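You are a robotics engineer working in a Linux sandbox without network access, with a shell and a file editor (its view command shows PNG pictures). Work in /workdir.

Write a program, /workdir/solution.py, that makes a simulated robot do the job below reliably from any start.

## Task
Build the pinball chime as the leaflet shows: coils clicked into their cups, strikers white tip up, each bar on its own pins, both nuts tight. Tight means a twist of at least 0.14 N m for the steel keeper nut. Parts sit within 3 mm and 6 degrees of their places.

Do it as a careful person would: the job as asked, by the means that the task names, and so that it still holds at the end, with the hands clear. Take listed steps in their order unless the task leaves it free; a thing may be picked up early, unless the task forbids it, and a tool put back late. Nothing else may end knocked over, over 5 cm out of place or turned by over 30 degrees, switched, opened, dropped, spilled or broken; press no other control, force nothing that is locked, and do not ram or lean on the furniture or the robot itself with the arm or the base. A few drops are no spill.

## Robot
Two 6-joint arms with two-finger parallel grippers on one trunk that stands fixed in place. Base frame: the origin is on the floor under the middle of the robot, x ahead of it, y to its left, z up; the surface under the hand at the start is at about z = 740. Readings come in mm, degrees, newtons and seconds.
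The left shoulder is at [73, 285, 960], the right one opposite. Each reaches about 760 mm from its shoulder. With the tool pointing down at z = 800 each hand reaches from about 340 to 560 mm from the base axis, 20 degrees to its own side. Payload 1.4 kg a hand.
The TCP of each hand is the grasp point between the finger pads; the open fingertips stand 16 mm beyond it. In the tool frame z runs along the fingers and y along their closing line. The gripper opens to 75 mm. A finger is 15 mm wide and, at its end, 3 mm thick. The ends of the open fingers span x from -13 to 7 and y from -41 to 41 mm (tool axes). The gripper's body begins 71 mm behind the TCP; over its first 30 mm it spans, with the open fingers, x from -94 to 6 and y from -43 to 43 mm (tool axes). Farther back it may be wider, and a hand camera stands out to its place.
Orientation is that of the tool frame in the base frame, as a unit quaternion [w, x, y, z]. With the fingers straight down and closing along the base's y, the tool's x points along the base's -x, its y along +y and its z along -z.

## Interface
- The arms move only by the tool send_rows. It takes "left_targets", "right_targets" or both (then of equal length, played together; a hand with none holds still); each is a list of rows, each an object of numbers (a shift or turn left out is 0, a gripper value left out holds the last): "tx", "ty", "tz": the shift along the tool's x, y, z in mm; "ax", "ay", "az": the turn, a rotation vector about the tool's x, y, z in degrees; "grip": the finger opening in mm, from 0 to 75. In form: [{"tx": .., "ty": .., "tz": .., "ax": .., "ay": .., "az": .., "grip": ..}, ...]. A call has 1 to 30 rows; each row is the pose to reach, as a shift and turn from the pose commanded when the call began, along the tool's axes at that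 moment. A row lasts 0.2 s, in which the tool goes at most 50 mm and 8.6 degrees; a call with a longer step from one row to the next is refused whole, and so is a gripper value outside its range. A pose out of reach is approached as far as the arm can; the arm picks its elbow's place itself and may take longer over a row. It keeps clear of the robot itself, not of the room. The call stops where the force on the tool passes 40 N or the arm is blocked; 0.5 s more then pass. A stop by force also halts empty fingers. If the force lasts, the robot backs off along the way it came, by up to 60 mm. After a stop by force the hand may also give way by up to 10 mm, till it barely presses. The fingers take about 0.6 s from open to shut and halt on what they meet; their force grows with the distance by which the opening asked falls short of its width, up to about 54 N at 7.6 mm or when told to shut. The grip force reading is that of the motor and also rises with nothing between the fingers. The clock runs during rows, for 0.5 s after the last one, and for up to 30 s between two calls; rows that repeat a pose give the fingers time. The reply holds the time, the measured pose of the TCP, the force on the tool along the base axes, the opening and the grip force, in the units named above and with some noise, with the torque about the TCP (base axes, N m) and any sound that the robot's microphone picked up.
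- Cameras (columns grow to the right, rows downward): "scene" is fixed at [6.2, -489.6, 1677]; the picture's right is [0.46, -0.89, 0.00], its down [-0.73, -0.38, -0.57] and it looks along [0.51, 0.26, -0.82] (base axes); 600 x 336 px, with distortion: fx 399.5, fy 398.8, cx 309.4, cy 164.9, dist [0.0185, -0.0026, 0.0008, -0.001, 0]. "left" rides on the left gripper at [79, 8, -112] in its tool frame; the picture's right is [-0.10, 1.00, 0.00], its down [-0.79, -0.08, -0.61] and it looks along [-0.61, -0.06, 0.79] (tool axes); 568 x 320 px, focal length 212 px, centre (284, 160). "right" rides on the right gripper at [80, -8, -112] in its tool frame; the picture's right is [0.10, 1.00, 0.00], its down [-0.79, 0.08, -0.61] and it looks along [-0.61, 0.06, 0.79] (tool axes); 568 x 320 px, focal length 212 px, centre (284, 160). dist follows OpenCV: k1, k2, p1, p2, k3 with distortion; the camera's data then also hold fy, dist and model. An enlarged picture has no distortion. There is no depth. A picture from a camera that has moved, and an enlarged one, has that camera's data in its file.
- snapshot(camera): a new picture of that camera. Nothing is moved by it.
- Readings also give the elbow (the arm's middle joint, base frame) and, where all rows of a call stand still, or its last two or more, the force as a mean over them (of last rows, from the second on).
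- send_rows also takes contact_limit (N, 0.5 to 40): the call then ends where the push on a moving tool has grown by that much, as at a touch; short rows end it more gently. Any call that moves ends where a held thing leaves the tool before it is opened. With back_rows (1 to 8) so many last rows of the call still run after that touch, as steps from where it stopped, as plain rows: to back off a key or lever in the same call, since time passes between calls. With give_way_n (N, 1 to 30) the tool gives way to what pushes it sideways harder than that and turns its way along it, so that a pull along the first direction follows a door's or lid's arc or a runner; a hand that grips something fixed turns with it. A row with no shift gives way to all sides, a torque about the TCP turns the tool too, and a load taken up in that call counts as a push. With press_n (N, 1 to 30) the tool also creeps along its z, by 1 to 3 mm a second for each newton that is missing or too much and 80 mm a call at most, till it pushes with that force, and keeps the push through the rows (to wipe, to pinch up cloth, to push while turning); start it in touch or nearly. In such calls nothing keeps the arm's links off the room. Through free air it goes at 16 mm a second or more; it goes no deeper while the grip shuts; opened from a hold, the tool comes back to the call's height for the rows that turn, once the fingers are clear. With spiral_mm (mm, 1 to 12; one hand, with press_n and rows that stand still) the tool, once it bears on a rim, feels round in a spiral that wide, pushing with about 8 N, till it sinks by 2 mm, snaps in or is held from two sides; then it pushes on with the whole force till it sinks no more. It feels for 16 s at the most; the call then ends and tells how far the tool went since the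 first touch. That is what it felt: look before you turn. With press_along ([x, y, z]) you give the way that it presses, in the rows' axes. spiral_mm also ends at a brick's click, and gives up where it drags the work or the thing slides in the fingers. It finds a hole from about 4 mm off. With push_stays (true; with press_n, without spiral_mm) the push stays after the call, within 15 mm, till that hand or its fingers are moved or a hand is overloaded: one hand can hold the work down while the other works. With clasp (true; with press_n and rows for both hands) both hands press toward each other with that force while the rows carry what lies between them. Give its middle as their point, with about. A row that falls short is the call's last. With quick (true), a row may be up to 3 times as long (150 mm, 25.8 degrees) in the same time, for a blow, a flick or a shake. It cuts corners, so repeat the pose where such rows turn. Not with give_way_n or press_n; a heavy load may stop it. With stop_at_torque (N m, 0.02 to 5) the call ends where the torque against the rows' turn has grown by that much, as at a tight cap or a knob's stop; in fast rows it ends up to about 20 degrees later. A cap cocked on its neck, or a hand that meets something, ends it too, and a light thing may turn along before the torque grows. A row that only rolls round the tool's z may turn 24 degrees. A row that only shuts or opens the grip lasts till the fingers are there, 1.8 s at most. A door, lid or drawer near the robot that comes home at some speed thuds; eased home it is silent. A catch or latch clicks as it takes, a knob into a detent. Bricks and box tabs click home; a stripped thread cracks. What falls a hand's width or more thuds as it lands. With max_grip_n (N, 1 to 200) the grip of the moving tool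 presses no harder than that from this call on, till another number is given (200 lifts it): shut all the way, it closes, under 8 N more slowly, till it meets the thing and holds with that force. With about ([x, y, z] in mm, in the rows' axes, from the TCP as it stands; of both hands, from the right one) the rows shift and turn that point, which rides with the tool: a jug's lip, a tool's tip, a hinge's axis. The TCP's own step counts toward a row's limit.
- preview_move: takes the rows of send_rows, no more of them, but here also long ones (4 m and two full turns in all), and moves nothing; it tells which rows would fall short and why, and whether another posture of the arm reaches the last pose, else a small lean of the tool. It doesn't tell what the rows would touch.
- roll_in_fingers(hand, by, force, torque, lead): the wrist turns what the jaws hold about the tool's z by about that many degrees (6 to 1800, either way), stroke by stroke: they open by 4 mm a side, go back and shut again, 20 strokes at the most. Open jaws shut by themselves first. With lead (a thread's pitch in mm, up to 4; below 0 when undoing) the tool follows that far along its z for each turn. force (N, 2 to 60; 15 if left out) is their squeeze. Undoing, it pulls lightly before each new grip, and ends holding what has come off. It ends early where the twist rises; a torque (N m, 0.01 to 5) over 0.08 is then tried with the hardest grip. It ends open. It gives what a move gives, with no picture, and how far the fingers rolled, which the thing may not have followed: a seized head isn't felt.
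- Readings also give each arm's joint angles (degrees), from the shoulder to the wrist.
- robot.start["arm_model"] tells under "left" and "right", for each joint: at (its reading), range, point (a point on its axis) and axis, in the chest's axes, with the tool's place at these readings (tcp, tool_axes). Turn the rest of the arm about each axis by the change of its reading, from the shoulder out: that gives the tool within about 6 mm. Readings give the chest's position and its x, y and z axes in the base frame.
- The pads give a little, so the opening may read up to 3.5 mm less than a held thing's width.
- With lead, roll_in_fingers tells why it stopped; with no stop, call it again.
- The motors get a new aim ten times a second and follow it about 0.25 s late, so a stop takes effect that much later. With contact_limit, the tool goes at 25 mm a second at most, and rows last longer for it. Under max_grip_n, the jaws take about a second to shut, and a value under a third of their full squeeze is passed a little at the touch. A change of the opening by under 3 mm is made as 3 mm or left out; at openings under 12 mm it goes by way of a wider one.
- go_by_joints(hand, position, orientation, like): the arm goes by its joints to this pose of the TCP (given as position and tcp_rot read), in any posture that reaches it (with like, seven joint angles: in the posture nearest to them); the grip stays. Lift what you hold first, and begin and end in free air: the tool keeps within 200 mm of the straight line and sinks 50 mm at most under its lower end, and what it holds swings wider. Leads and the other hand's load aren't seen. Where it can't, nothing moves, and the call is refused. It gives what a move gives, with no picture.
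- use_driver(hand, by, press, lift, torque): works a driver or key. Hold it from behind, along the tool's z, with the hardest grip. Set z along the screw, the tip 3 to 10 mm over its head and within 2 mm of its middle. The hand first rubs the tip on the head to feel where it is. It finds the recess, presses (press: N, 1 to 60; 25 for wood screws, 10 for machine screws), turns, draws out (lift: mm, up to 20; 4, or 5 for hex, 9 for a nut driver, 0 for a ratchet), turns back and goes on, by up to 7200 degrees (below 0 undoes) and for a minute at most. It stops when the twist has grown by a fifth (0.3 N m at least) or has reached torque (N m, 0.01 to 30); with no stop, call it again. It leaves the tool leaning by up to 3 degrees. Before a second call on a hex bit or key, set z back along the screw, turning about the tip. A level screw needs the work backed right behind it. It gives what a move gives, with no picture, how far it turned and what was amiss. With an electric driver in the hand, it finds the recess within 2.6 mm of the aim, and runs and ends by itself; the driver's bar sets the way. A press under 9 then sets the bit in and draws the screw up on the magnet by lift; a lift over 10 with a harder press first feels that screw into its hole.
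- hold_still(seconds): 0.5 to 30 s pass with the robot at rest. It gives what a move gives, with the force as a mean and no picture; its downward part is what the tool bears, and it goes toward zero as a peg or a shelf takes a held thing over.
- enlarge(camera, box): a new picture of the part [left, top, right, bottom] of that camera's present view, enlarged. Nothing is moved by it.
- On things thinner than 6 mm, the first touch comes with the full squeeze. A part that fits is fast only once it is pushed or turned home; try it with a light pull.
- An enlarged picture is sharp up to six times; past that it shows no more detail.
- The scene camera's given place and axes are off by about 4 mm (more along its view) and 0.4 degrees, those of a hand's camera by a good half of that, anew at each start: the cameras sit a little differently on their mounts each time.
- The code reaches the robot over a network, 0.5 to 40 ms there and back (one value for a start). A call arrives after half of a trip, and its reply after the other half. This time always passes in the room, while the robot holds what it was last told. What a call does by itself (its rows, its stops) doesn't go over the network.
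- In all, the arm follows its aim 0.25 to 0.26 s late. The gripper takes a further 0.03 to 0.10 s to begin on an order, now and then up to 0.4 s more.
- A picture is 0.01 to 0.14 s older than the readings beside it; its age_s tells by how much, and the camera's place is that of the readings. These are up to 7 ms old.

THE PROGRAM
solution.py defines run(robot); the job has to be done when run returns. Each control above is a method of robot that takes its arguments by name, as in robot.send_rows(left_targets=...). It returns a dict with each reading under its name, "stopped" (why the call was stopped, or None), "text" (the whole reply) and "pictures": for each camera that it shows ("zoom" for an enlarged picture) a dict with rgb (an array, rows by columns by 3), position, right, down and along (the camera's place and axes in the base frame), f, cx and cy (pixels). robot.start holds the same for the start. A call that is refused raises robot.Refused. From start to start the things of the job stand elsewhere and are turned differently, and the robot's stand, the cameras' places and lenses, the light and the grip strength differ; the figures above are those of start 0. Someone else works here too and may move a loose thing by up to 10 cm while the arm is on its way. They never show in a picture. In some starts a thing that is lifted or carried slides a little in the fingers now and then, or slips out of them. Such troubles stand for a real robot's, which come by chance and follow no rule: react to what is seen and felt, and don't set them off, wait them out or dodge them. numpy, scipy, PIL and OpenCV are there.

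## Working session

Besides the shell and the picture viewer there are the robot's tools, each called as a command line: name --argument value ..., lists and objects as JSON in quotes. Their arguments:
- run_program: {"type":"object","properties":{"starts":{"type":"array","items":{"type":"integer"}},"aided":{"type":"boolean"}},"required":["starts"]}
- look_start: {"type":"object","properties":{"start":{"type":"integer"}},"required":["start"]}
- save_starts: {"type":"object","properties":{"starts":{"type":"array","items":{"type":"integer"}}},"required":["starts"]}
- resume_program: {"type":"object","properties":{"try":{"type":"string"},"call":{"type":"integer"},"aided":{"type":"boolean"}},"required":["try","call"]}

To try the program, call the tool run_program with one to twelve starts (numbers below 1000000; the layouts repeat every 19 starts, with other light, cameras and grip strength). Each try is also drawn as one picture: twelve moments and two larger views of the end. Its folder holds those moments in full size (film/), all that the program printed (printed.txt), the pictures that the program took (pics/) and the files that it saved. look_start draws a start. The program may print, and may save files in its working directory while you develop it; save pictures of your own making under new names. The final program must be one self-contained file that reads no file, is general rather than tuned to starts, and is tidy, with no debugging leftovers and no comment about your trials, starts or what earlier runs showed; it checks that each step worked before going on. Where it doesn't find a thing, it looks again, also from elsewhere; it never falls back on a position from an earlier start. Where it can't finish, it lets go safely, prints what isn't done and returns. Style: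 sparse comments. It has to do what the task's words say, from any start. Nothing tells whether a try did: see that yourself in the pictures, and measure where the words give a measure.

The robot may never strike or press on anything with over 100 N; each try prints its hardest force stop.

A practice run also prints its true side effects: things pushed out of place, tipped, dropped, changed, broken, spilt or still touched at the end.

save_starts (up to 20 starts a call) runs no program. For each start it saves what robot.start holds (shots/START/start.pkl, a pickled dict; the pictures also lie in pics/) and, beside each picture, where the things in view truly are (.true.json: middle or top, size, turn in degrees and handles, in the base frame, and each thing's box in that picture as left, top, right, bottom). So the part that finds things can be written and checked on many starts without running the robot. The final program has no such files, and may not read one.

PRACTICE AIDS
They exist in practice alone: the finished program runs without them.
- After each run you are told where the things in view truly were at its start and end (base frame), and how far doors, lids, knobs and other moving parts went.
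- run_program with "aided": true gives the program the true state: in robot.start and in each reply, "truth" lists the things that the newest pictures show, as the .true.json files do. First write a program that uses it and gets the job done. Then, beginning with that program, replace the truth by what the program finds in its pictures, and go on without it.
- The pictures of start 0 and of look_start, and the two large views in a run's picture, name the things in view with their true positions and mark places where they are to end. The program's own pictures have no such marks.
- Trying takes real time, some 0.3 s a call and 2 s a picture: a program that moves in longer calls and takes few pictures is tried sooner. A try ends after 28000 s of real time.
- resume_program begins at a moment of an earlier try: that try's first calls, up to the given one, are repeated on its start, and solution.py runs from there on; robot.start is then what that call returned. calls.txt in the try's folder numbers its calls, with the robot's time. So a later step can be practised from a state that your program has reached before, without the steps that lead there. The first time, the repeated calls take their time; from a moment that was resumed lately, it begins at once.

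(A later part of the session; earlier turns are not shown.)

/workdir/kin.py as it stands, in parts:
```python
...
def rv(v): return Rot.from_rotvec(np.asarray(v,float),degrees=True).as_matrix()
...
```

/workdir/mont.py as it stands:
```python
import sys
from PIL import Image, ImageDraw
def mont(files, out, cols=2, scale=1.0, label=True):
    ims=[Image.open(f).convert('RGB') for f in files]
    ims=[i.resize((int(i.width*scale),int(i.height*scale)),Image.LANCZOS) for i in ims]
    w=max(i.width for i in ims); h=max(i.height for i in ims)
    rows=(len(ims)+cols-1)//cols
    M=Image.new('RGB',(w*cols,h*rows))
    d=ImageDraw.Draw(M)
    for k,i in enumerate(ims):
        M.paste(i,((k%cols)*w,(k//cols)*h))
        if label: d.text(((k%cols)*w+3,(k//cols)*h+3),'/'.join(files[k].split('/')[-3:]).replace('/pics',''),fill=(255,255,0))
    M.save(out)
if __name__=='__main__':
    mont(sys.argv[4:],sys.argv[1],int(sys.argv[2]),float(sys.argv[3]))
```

```bash
cd /workdir; cat > mos.py <<'EOF'
import pickle,numpy as np,cv2,sys
def mosaic(pics,S=3):
    b=pics[0];H,W=b['rgb'].shape[:2]
    M=cv2.resize(b['rgb'],(W*S,H*S),interpolation=cv2.INTER_CUBIC)
    F,CX,CY=b['f']*S,b['cx']*S,b['cy']*S
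    for p in pics[1:]:
        k=F/p['f']
        A=np.array([[k,0,CX-k*p['cx']+0.5*k-0.5],[0,k,CY-k*p['cy']+0.5*k-0.5]])
        cv2.warpAffine(p['rgb'],A,(W*S,H*S),M,flags=cv2.INTER_LINEAR,borderMode=cv2.BORDER_TRANSPARENT)
    return dict(b,rgb=M,f=F,cx=CX,cy=CY)
if __name__=='__main__':
    log=pickle.load(open('runs/004_start2/log.pkl','rb'))
    for i,l in enumerate(log):
        m=mosaic(l['pics'])
        cv2.imwrite(f'tmp/m{i:02d}.png',m['rgb'][...,::-1])
        print(i,l['tag'],l['hand'],l['r'][l['hand']+'_position'])
    print([(p['f'],p['cx'],p['cy'],p['rgb'].shape) for p in log[0]['pics']])
EOF
python3 mos.py; python3 mont.py tmp/a.png 1 1 tmp/m00.png tmp/m04.png
```

```text
0 frame left [480.1, 109.2, 870.3]
1 frame left [470.0, 170.8, 847.5]
2 frame left [478.3, 37.3, 851.9]
3 frame left [479.6, 110.1, 872.0]
4 frame left [479.0, 110.0, 867.4]
5 frame left [439.5, 99.7, 847.8]
6 frame left [489.9, 99.4, 931.9]
7 frame left [500.0, 121.2, 857.9]
8 bars left [450.3, 381.4, 830.5]
9 bars left [479.0, 351.1, 798.7]
10 bars left [400.6, 399.8, 799.3]
11 bars left [341.5, 238.9, 800.4]
12 bars left [341.4, 239.4, 831.3]
13 bars left [330.9, 289.4, 790.3]
14 block right [538.7, -159.8, 849.2]
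15 block right [588.0, -149.9, 849.1]
16 block right [489.4, -170.8, 808.0]
17 block right [520.6, -160.5, 851.9]
18 block right [520.4, -159.2, 853.4]
19 fing left [339.7, 300.2, 949.1]
20 fing right [400.9, -160.1, 899.0]
21 fing left [340.2, 300.3, 949.2]
22 fing right [400.7, -159.7, 899.0]
23 fing left [339.5, 300.2, 949.3]
24 fing right [400.3, -160.1, 899.0]
25 fing left [340.0, 300.1, 949.3]
26 fing right [400.0, -160.2, 899.0]
27 fing left [339.3, 300.0, 949.4]
28 fing right [399.8, -160.3, 899.1]
29 fing left [340.1, 300.0, 949.0]
30 fing right [399.5, -160.2, 899.1]
[(212.5, 284.0, 160.0, (320, 568, 3)), (635.5, 849.3, 478.5, (320, 568, 3)), (635.2, 284.0, 478.3, (320, 568, 3)), (635.5, -281.3, 478.5, (320, 568, 3)), (638.6, 853.5, 160.0, (320, 568, 3)), (635.2, 284.0, 160.0, (320, 568, 3)), (638.6, -285.5, 160.0, (320, 568, 3)), (635.5, 849.3, -158.5, (320, 568, 3)), (635.2, 284.0, -158.3, (320, 568, 3)), (635.5, -281.3, -158.5, (320, 568, 3))]
```

View /workdir/tmp/a.png

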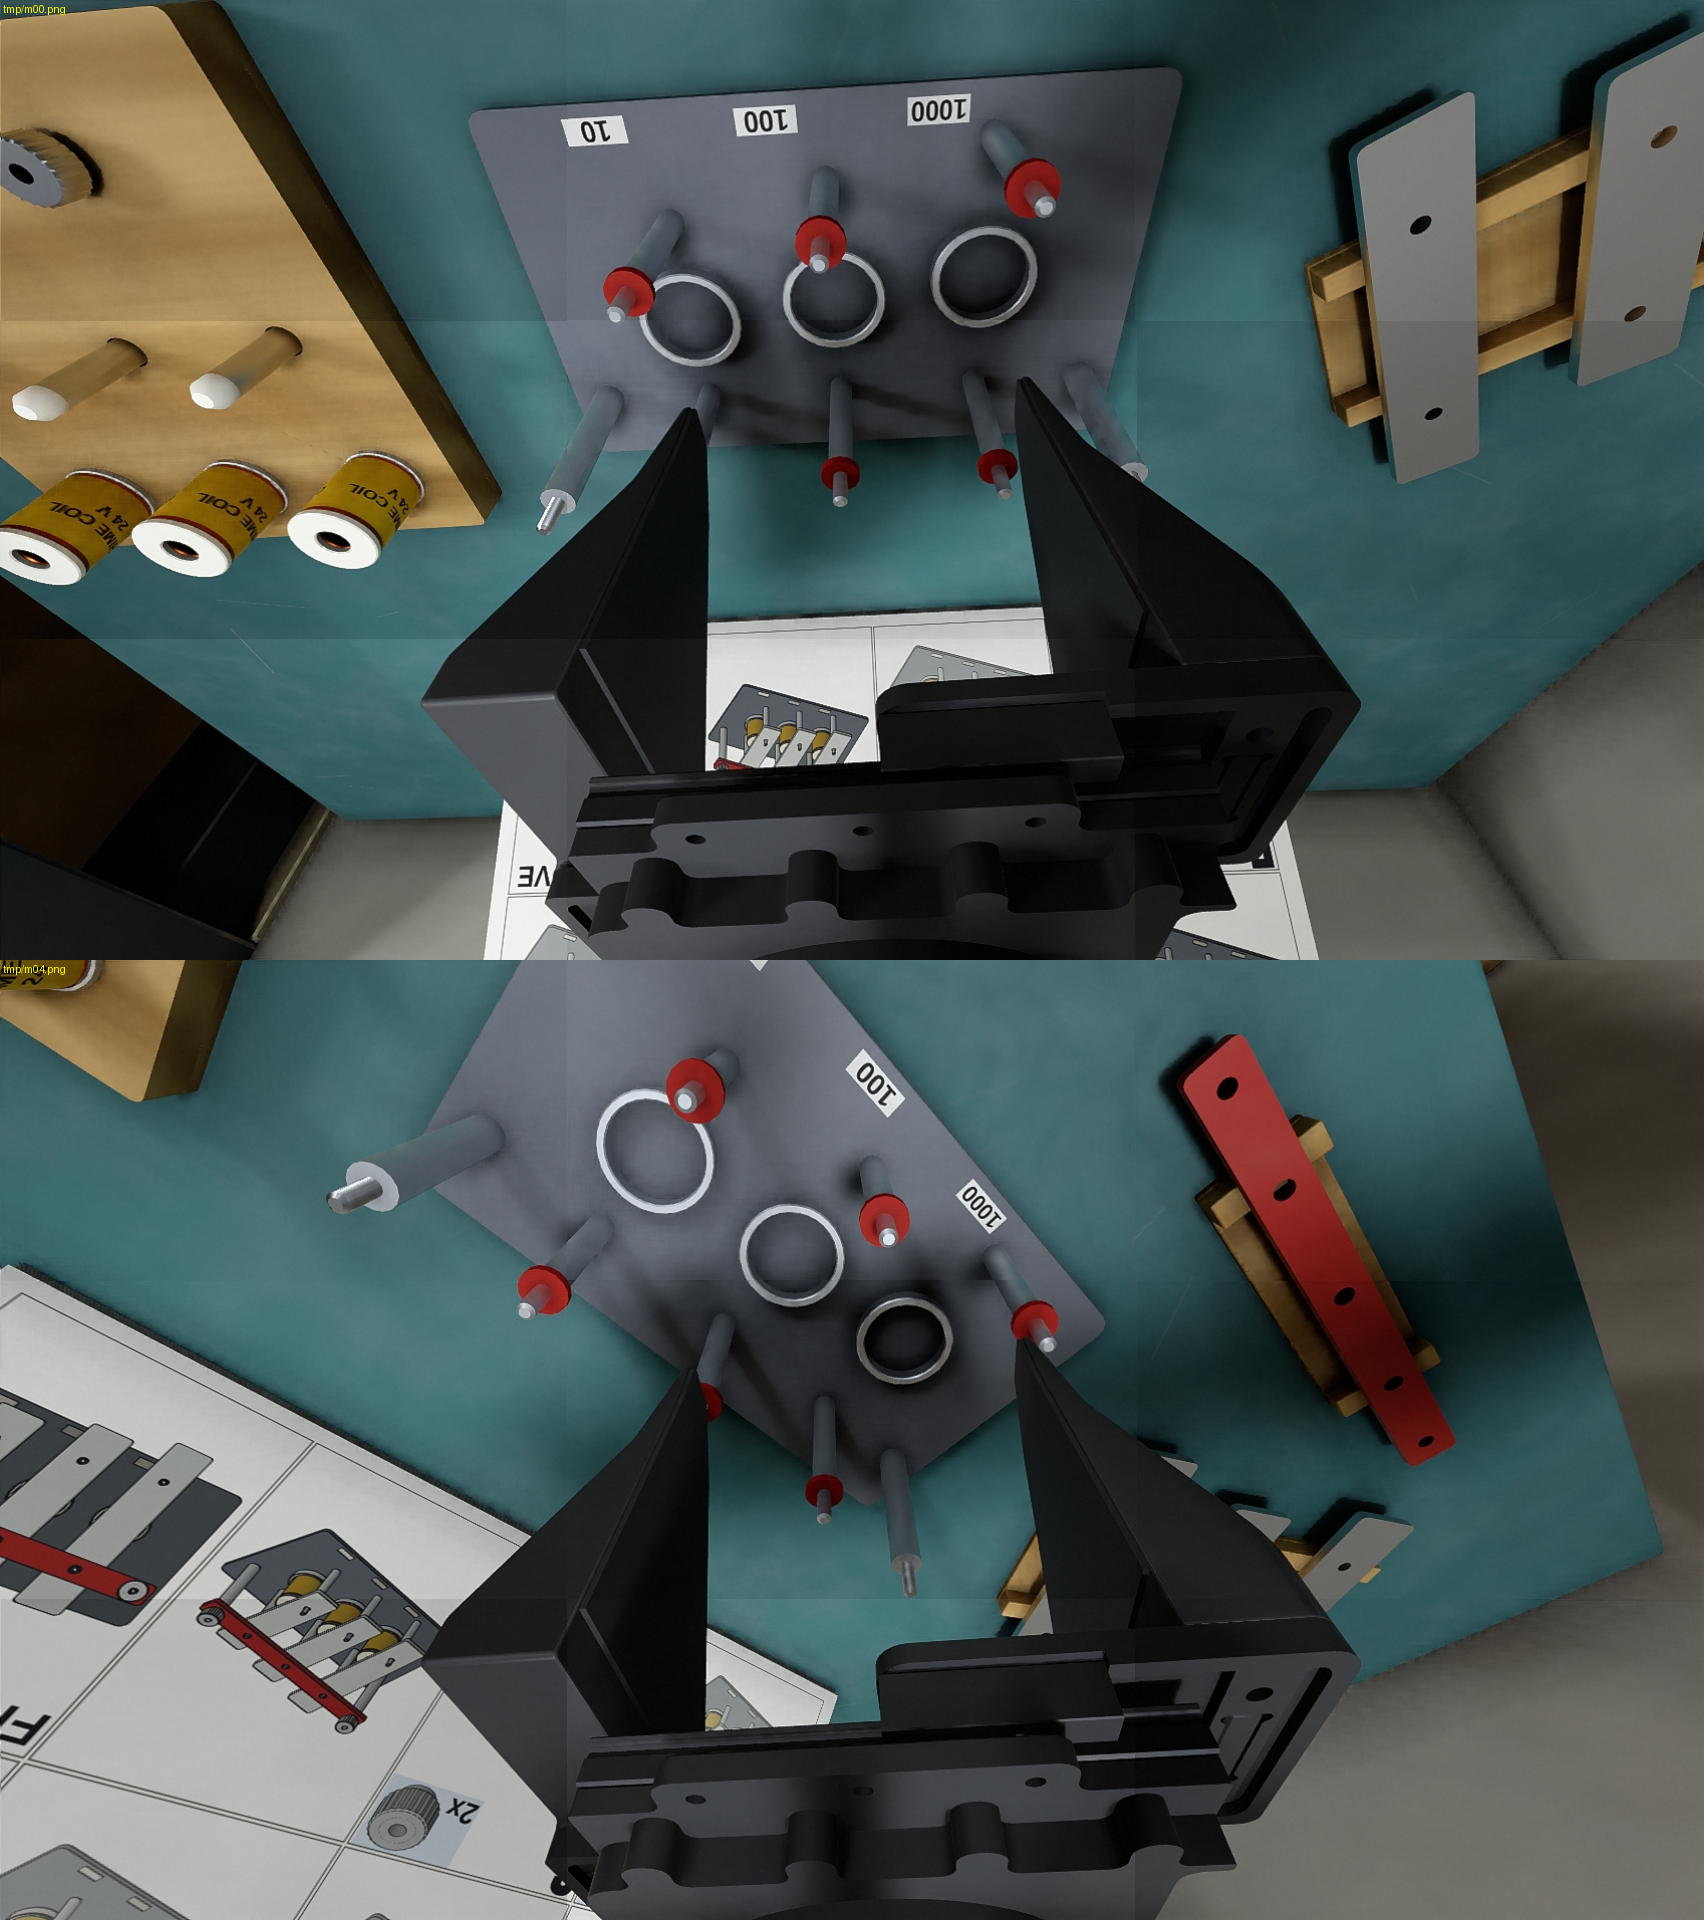

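```bash
cd /workdir; python3 mont.py tmp/a.png 2 0.6 tmp/m09.png tmp/m10.png tmp/m11.png tmp/m13.png tmp/m15.png tmp/m16.png;  python3 mont.py tmp/b.png 2 0.55 tmp/m23.png tmp/m24.png tmp/m27.png tmp/m30.png
```

```text
(no output)
```

View /workdir/tmp/a.png

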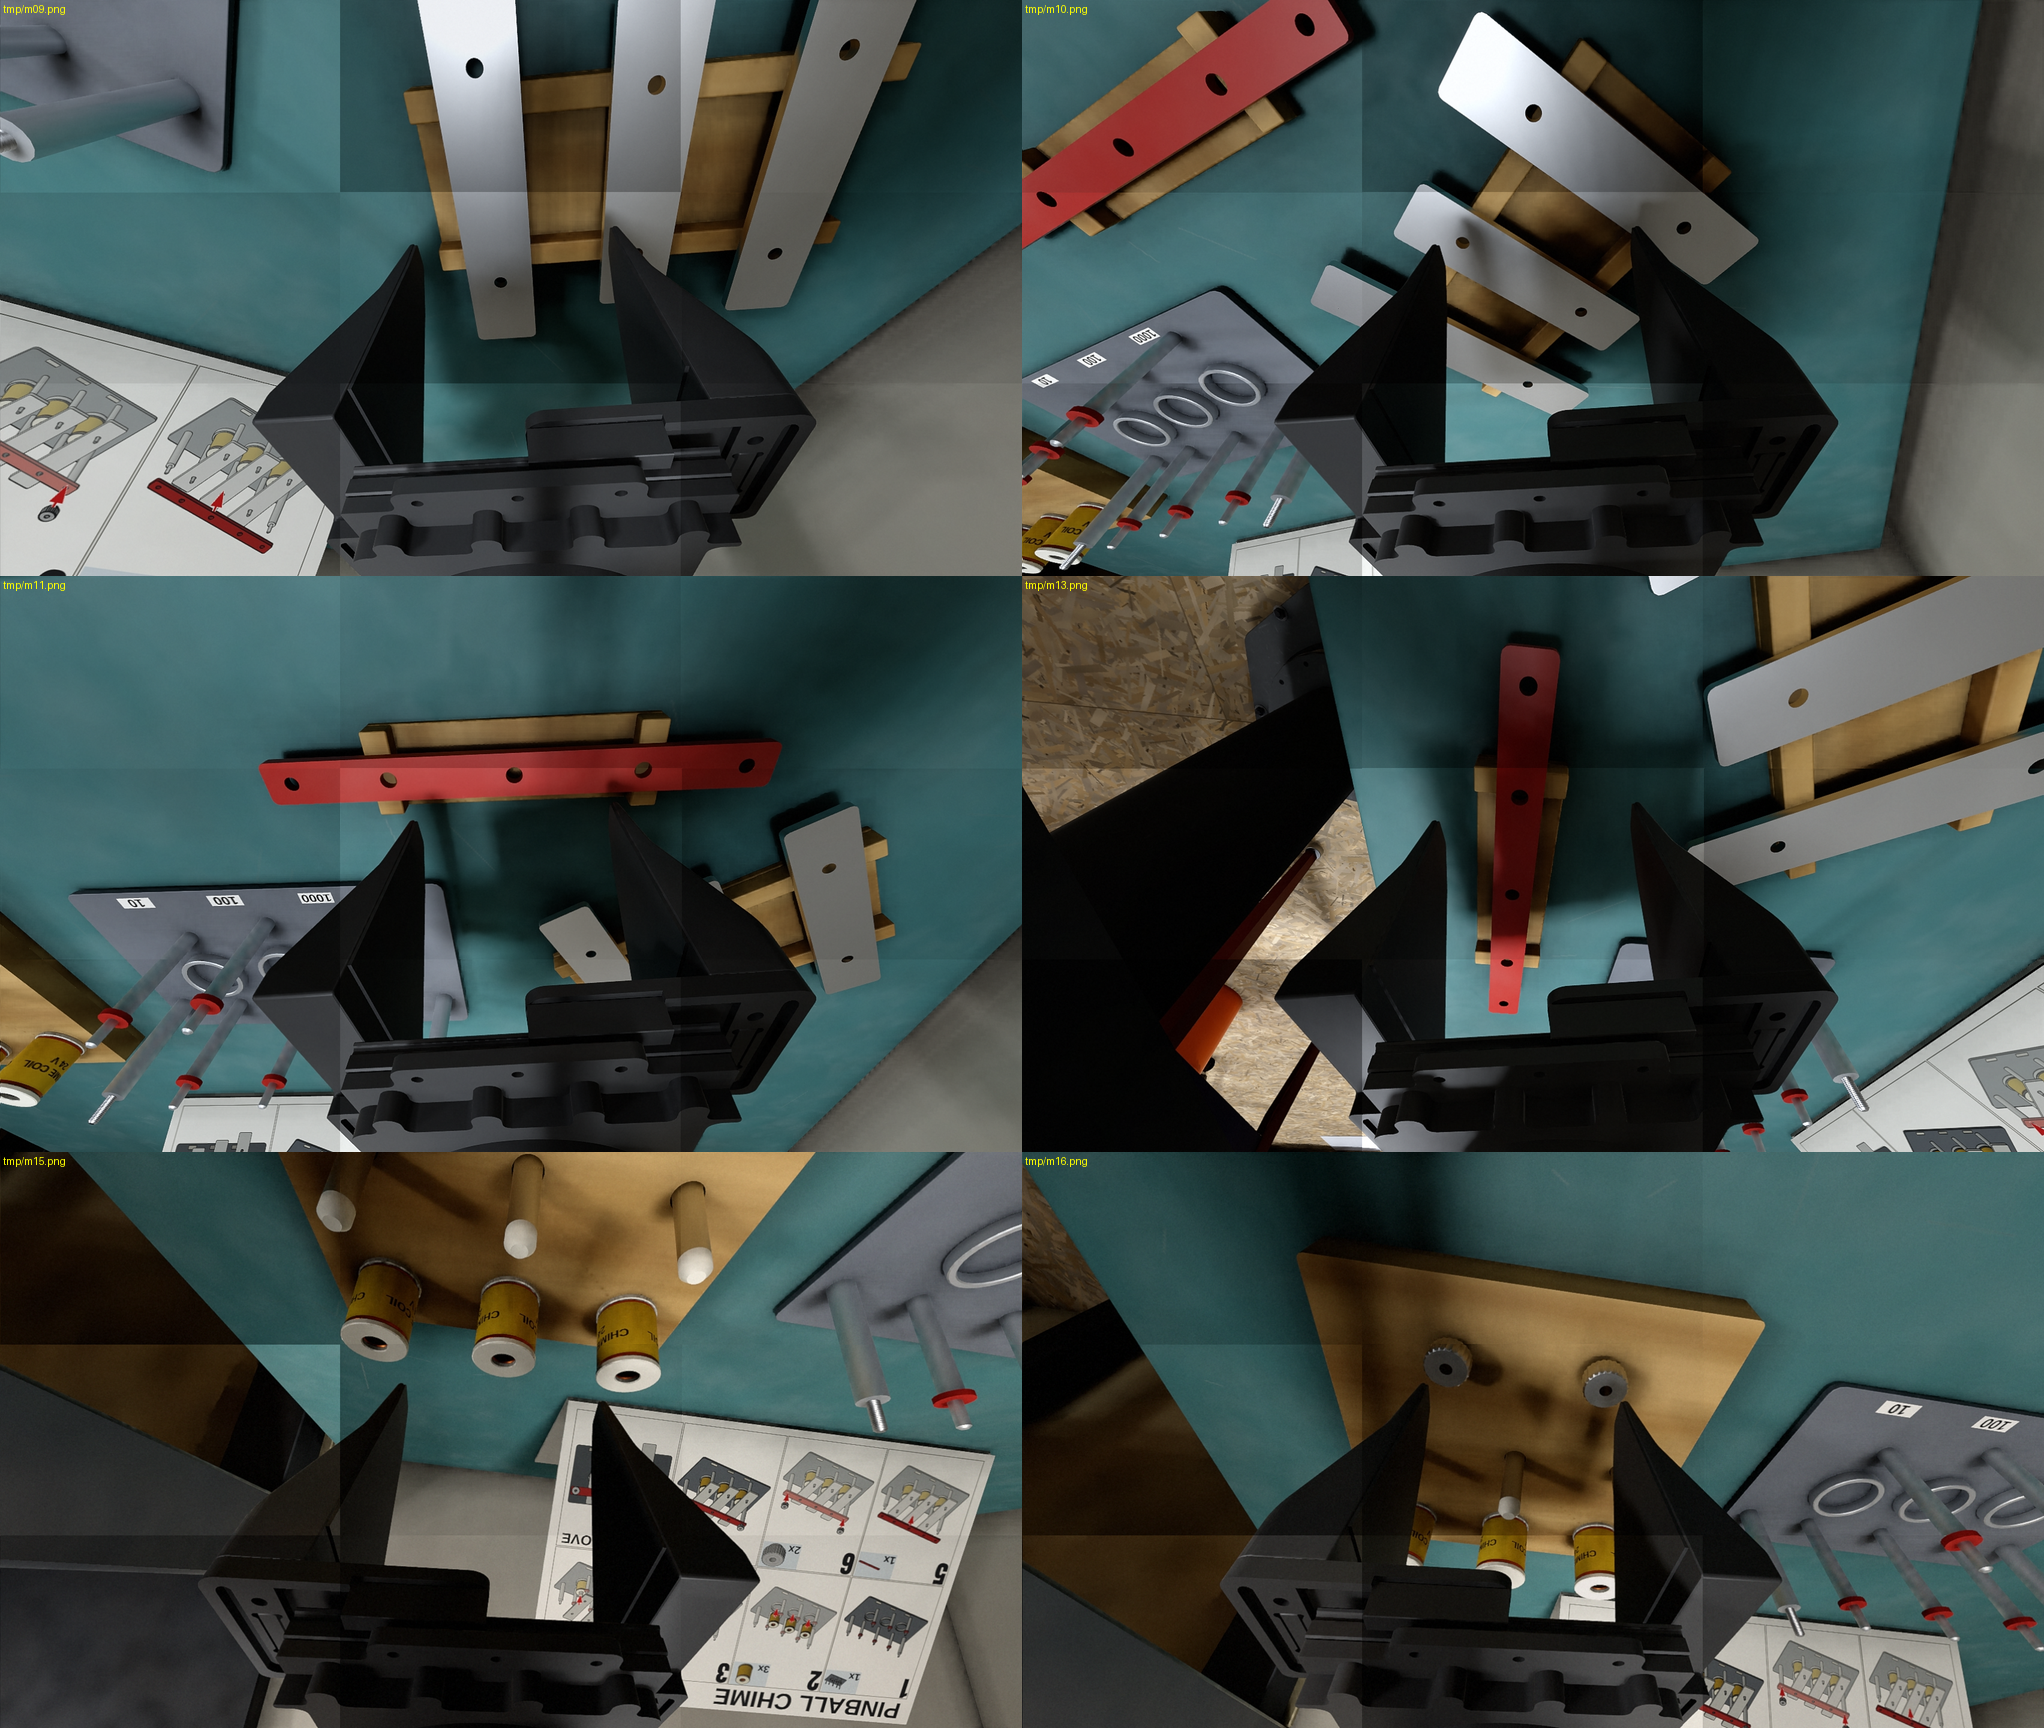

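View /workdir/tmp/b.png

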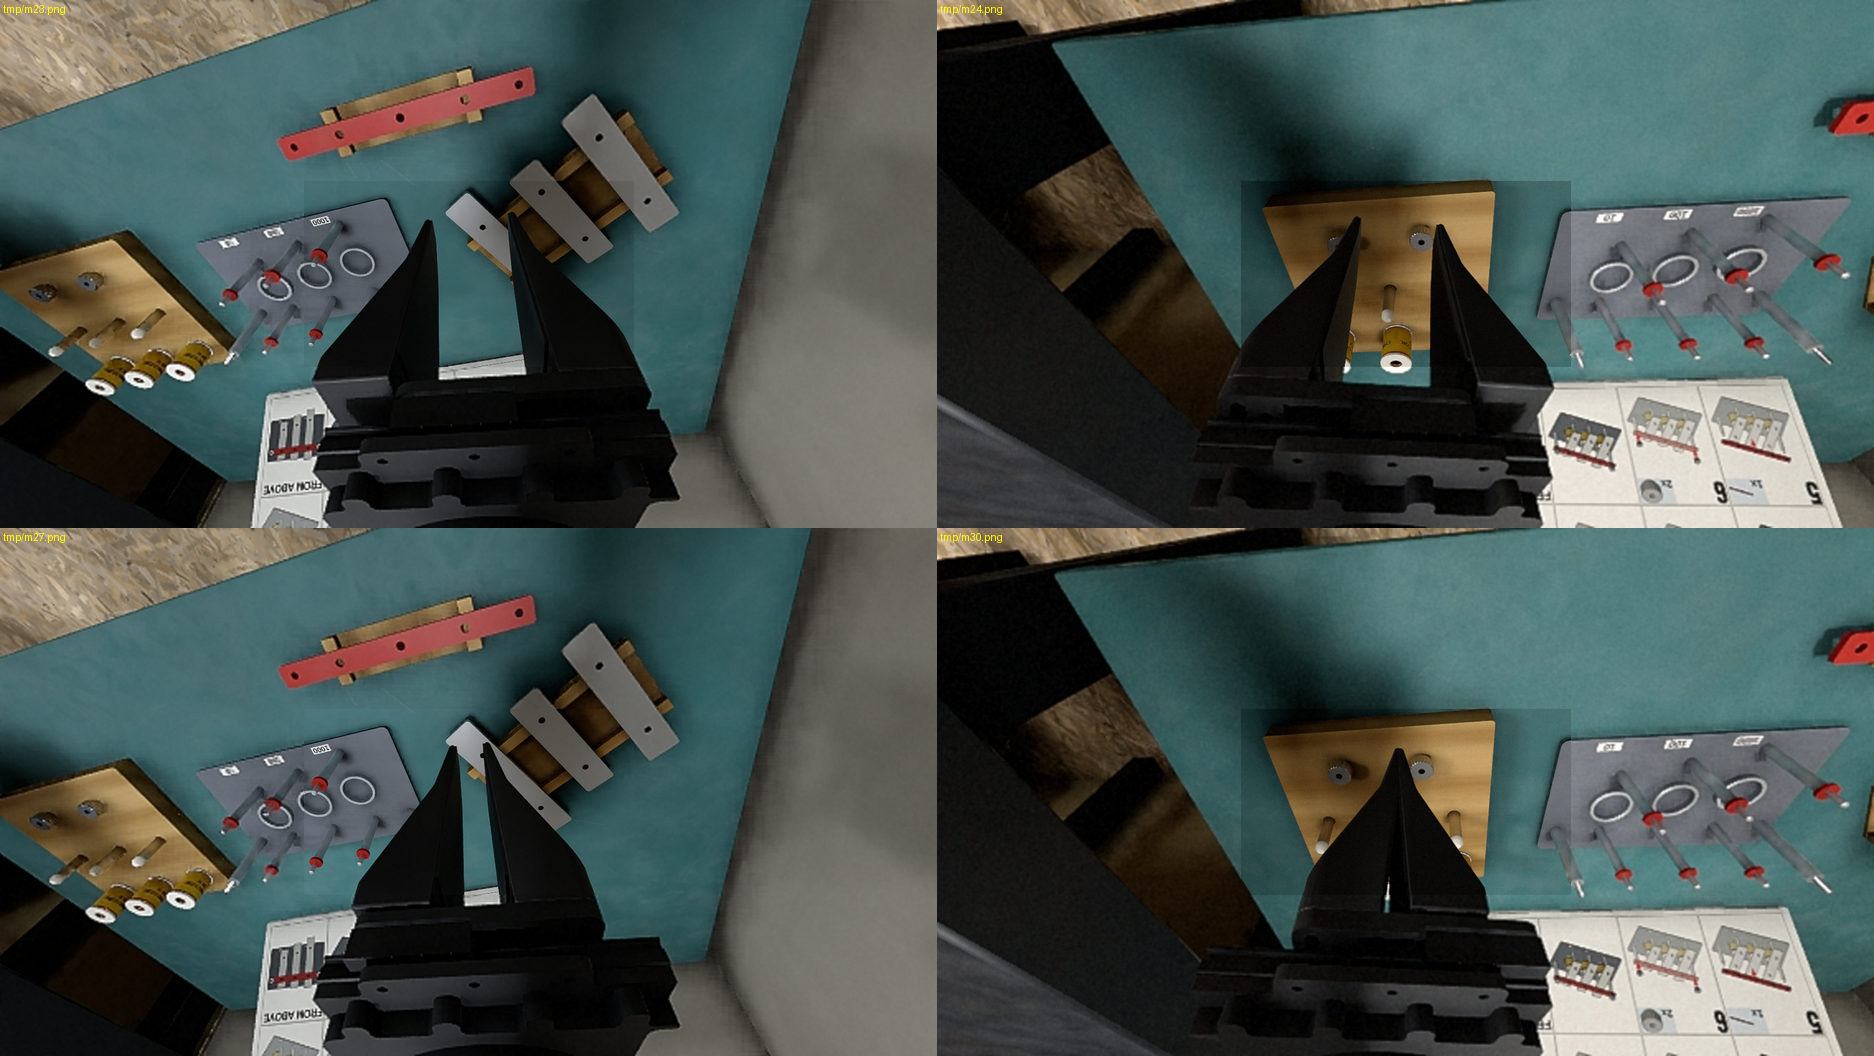

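```bash
cd /workdir; cat > ba0.py <<'EOF'
import pickle,numpy as np
from scipy.optimize import least_squares
from kin import *
from mos import mosaic
np.set_printoptions(precision=2,suppress=True,linewidth=200)
log=pickle.load(open('runs/004_start2/log.pkl','rb'))
G=dict(t=4,pitch=56,yc=0,zc=10,yr=50,yf0=-40,yf1=-30,yf2=-20,zg=68,zp=80,xs=100,zs=75,zt=87,yl=-60)
def pts(g):
    d={}
    for i,x in enumerate((-g['pitch'],0,g['pitch'])):
        d[f'ring{i}']=[x,g['yc'],g['zc']];d[f'gf{i}']=[x,g[f'yf{i}'],g['zg']];d[f'pf{i}']=[x,g[f'yf{i}'],g['zp']]
        d[f'gr{i}']=[x,g['yr'],g['zg']];d[f'pr{i}']=[x,g['yr'],g['zp']];d[f'l{i}']=[x,g['yl'],4]
    for i,s in enumerate((-1,1)):
        d[f's{i}']=[s*g['xs'],g['yr'],g['zs']];d[f't{i}']=[s*g['xs'],g['yr'],g['zt']]
        d[f'cf{i}']=[s*115,-70,4];d[f'cr{i}']=[s*115,70,4]
    return d
obs={0:dict(cf1=(466,112),cf0=(1186,68),ring2=(690,320),ring1=(834,299),ring0=(984,276),gf2=(629,296),gf1=(820,245),gf0=(1033,189),gr1=(840,475),gr0=(997,468),pf2=(615,315),pf1=(818,264),pf0=(1045,207),pr1=(839,500),pr0=(1004,494),s1=(557,499),t1=(544,528),l2=(594,131),l1=(765,121),l0=(938,109)),
4:dict(ring2=(655,191),ring1=(791,295),ring0=(904,380),gf2=(694,132),gf1=(885,262),gf0=(1035,364),gr2=(544,334),gr0=(824,533),pf2=(684,141),pf1=(888,278),pf0=(1048,385),pr2=(526,351),pr0=(824,558),s1=(372,227),t1=(335,242),s0=(905,602),t0=(909,631),l1=(876,122),l0=(981,246),cf0=(1110,363),cr1=(420,178),cr0=(870,548))}
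Rf=rv([0,0,-78]);pf=np.array([502,109,740.])
keys=[k for k in G if k!='t']
def res(x):
    g=dict(zip(keys,x));d=pts(g);out=[]
    for n,(i,o) in enumerate(obs.items()):
        b=log[i]['pics'][0];c=x[len(keys)+6*n:][:6]
        Rc=rv(c[3:])@np.array([b['right'],b['down'],b['along']]).T
        for k,uv in o.items():
            X=Rc.T@(Rf@np.array(d[k])+pf-b['position']-c[:3])
            out+=list(3*(b['f']*X[:2]/X[2]+[b['cx'],b['cy']])-uv-.5)
    return out
x0=np.r_[[G[k] for k in keys],np.zeros(12)]
r=least_squares(res,x0,loss='soft_l1')
print({k:round(v,2) for k,v in zip(keys,r.x.tolist())},r.x[len(keys):].reshape(-1,6),np.std(r.fun))
EOF
python3 ba0.py
```

```text
{'pitch': 49.15, 'yc': -13.4, 'zc': 36.69, 'yr': 21.3, 'yf0': -62.51, 'yf1': -52.95, 'yf2': -43.47, 'zg': 87.83, 'zp': 99.04, 'xs': 89.4, 'zs': 92.2, 'zt': 104.7, 'yl': -60.73} [[-0.68 -4.99  4.22  0.42  0.96  2.75]
 [-4.36  5.56  1.49 -0.31 -0.22  2.3 ]] 13.35760519496582
```

```bash
cd /workdir; sed -i "s/yc=0,/yc0=0,yc1=0,yc2=0,/; s/g\['yc'\]/g[f'yc{i}']/" ba0.py; python3 ba0.py
```

```text
{'pitch': 50.04, 'yc0': -18.26, 'yc1': -13.16, 'yc2': -8.62, 'zc': 35.2, 'yr': 23.29, 'yf0': -61.41, 'yf1': -51.52, 'yf2': -41.7, 'zg': 84.89, 'zp': 96.43, 'xs': 90.06, 'zs': 89.92, 'zt': 102.69, 'yl': -61.0} [[ 0.67 -4.49  4.37  0.26  1.36  2.9 ]
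 [-0.19  4.07  1.99 -0.08  0.84  2.73]] 13.21527391869393
```

```bash
cd /workdir; cat >> ba0.py <<'EOF'
f=r.fun.reshape(-1,2);n=0
for i,o in obs.items():
    for k in o:
        print(i,k,f[n],end='; ');n+=1
EOF
python3 ba0.py
```

```text
{'pitch': 50.04, 'yc0': -18.26, 'yc1': -13.16, 'yc2': -8.62, 'zc': 35.2, 'yr': 23.29, 'yf0': -61.41, 'yf1': -51.52, 'yf2': -41.7, 'zg': 84.89, 'zp': 96.43, 'xs': 90.06, 'zs': 89.92, 'zt': 102.69, 'yl': -61.0} [[ 0.67 -4.49  4.37  0.26  1.36  2.9 ]
 [-0.19  4.07  1.99 -0.08  0.84  2.73]] 13.21527391869393
0 cf1 [-0.19 -0.29]; 0 cf0 [-0.33 -2.79]; 0 ring2 [ 0.31 -0.14]; 0 ring1 [-1.12  0.6 ]; 0 ring0 [-2.72  0.89]; 0 gf2 [-1.43 -1.83]; 0 gf1 [-0.17 -0.45]; 0 gf0 [-0.6   0.45]; 0 gr1 [-0.05  0.73]; 0 gr0 [-0.41 -0.01]; 0 pf2 [0.69 0.45]; 0 pf1 [0.67 0.02]; 0 pf0 [-0.57 -0.42]; 0 pr1 [0.97 0.46]; 0 pr0 [-0.44 -1.47]; 0 s1 [0.62 1.1 ]; 0 t1 [-0.31  1.04]; 0 l2 [77.79 -1.  ]; 0 l1 [58.02 -0.59]; 0 l0 [38.05  1.72]; 4 ring2 [2.3  1.19]; 4 ring1 [0.93 0.06]; 4 ring0 [ 0.68 -0.68]; 4 gf2 [-0.51 -0.41]; 4 gf1 [-0.39 -0.43]; 4 gf0 [2.12 1.05]; 4 gr2 [-1.12 -1.91]; 4 gr0 [-0.52 -0.45]; 4 pf2 [-0.82  0.05]; 4 pf1 [-0.48  0.04]; 4 pf0 [0.26 0.56]; 4 pr2 [-0.52  0.72]; 4 pr0 [-1.2  -0.85]; 4 s1 [-0.03 -1.85]; 4 t1 [1.47 0.38]; 4 s0 [ 1.77 -0.11]; 4 t0 [ 1.07 -0.12]; 4 l1 [15.04 41.3 ]; 4 l0 [ 1.31 20.54]; 4 cf0 [-12.73  -1.52]; 4 cr1 [-30.5   24.18]; 4 cr0 [-13.37  -5.79]; 
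```

```bash
cd /workdir; sed -i "s/yl=-60)/yl=-60,xl0=-40,xl1=20,xl2=80)/; s/d\[f'l{i}'\]=\[x,/d[f'l{i}']=[g[f'xl{i}'],/" ba0.py; python3 ba0.py
```

```text
{'pitch': 57.6, 'yc0': -5.55, 'yc1': 0.46, 'yc2': 5.99, 'zc': 6.43, 'yr': 42.9, 'yf0': -54.2, 'yf1': -42.64, 'yf2': -31.13, 'zg': 62.29, 'zp': 75.82, 'xs': 103.04, 'zs': 68.97, 'zt': 83.72, 'yl': -62.08, 'xl0': -38.21, 'xl1': 18.67, 'xl2': 75.43} [[ 0.43 -1.27  4.85 -0.38  1.4   2.91]
 [ 8.24 -2.18  4.01  0.06  1.63  2.98]] 3.3295754696922613
0 cf1 [ 0.37 -0.84]; 0 cf0 [-1.73 -1.3 ]; 0 ring2 [ 0.92 -0.54]; 0 ring1 [0.19 0.09]; 0 ring0 [0.12 0.59]; 0 gf2 [-1.03 -2.04]; 0 gf1 [-0.18 -0.39]; 0 gf0 [0.3  0.51]; 0 gr1 [-0.24  0.24]; 0 gr0 [0.25 0.62]; 0 pf2 [0.34 0.51]; 0 pf1 [0.07 0.4 ]; 0 pf0 [ 0.11 -0.05]; 0 pr1 [0.35 0.45]; 0 pr0 [ 0.01 -0.25]; 0 s1 [1.15 0.06]; 0 t1 [-0.34  0.08]; 0 l2 [-0.   -0.07]; 0 l1 [-0.85 -0.37]; 0 l0 [-0.27  1.13]; 4 ring2 [0.77 1.3 ]; 4 ring1 [0.51 0.32]; 4 ring0 [ 0.51 -0.3 ]; 4 gf2 [-0.07  0.17]; 4 gf1 [-0.54 -0.45]; 4 gf0 [0.95 0.23]; 4 gr2 [-1.29 -2.97]; 4 gr0 [-0.55 -0.89]; 4 pf2 [0.16 0.46]; 4 pf1 [ 0.07 -0.02]; 4 pf0 [-0.2  -0.27]; 4 pr2 [-0.59 -0.19]; 4 pr0 [-0.77 -0.97]; 4 s1 [-0.49 -1.32]; 4 t1 [1.1  0.82]; 4 s0 [0.72 0.18]; 4 t0 [0.5  0.25]; 4 l1 [0.25 0.7 ]; 4 l0 [ 1.04 -0.13]; 4 cf0 [0.08 0.73]; 4 cr1 [-8.38 28.31]; 4 cr0 [-0.7  -4.23]; 
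```

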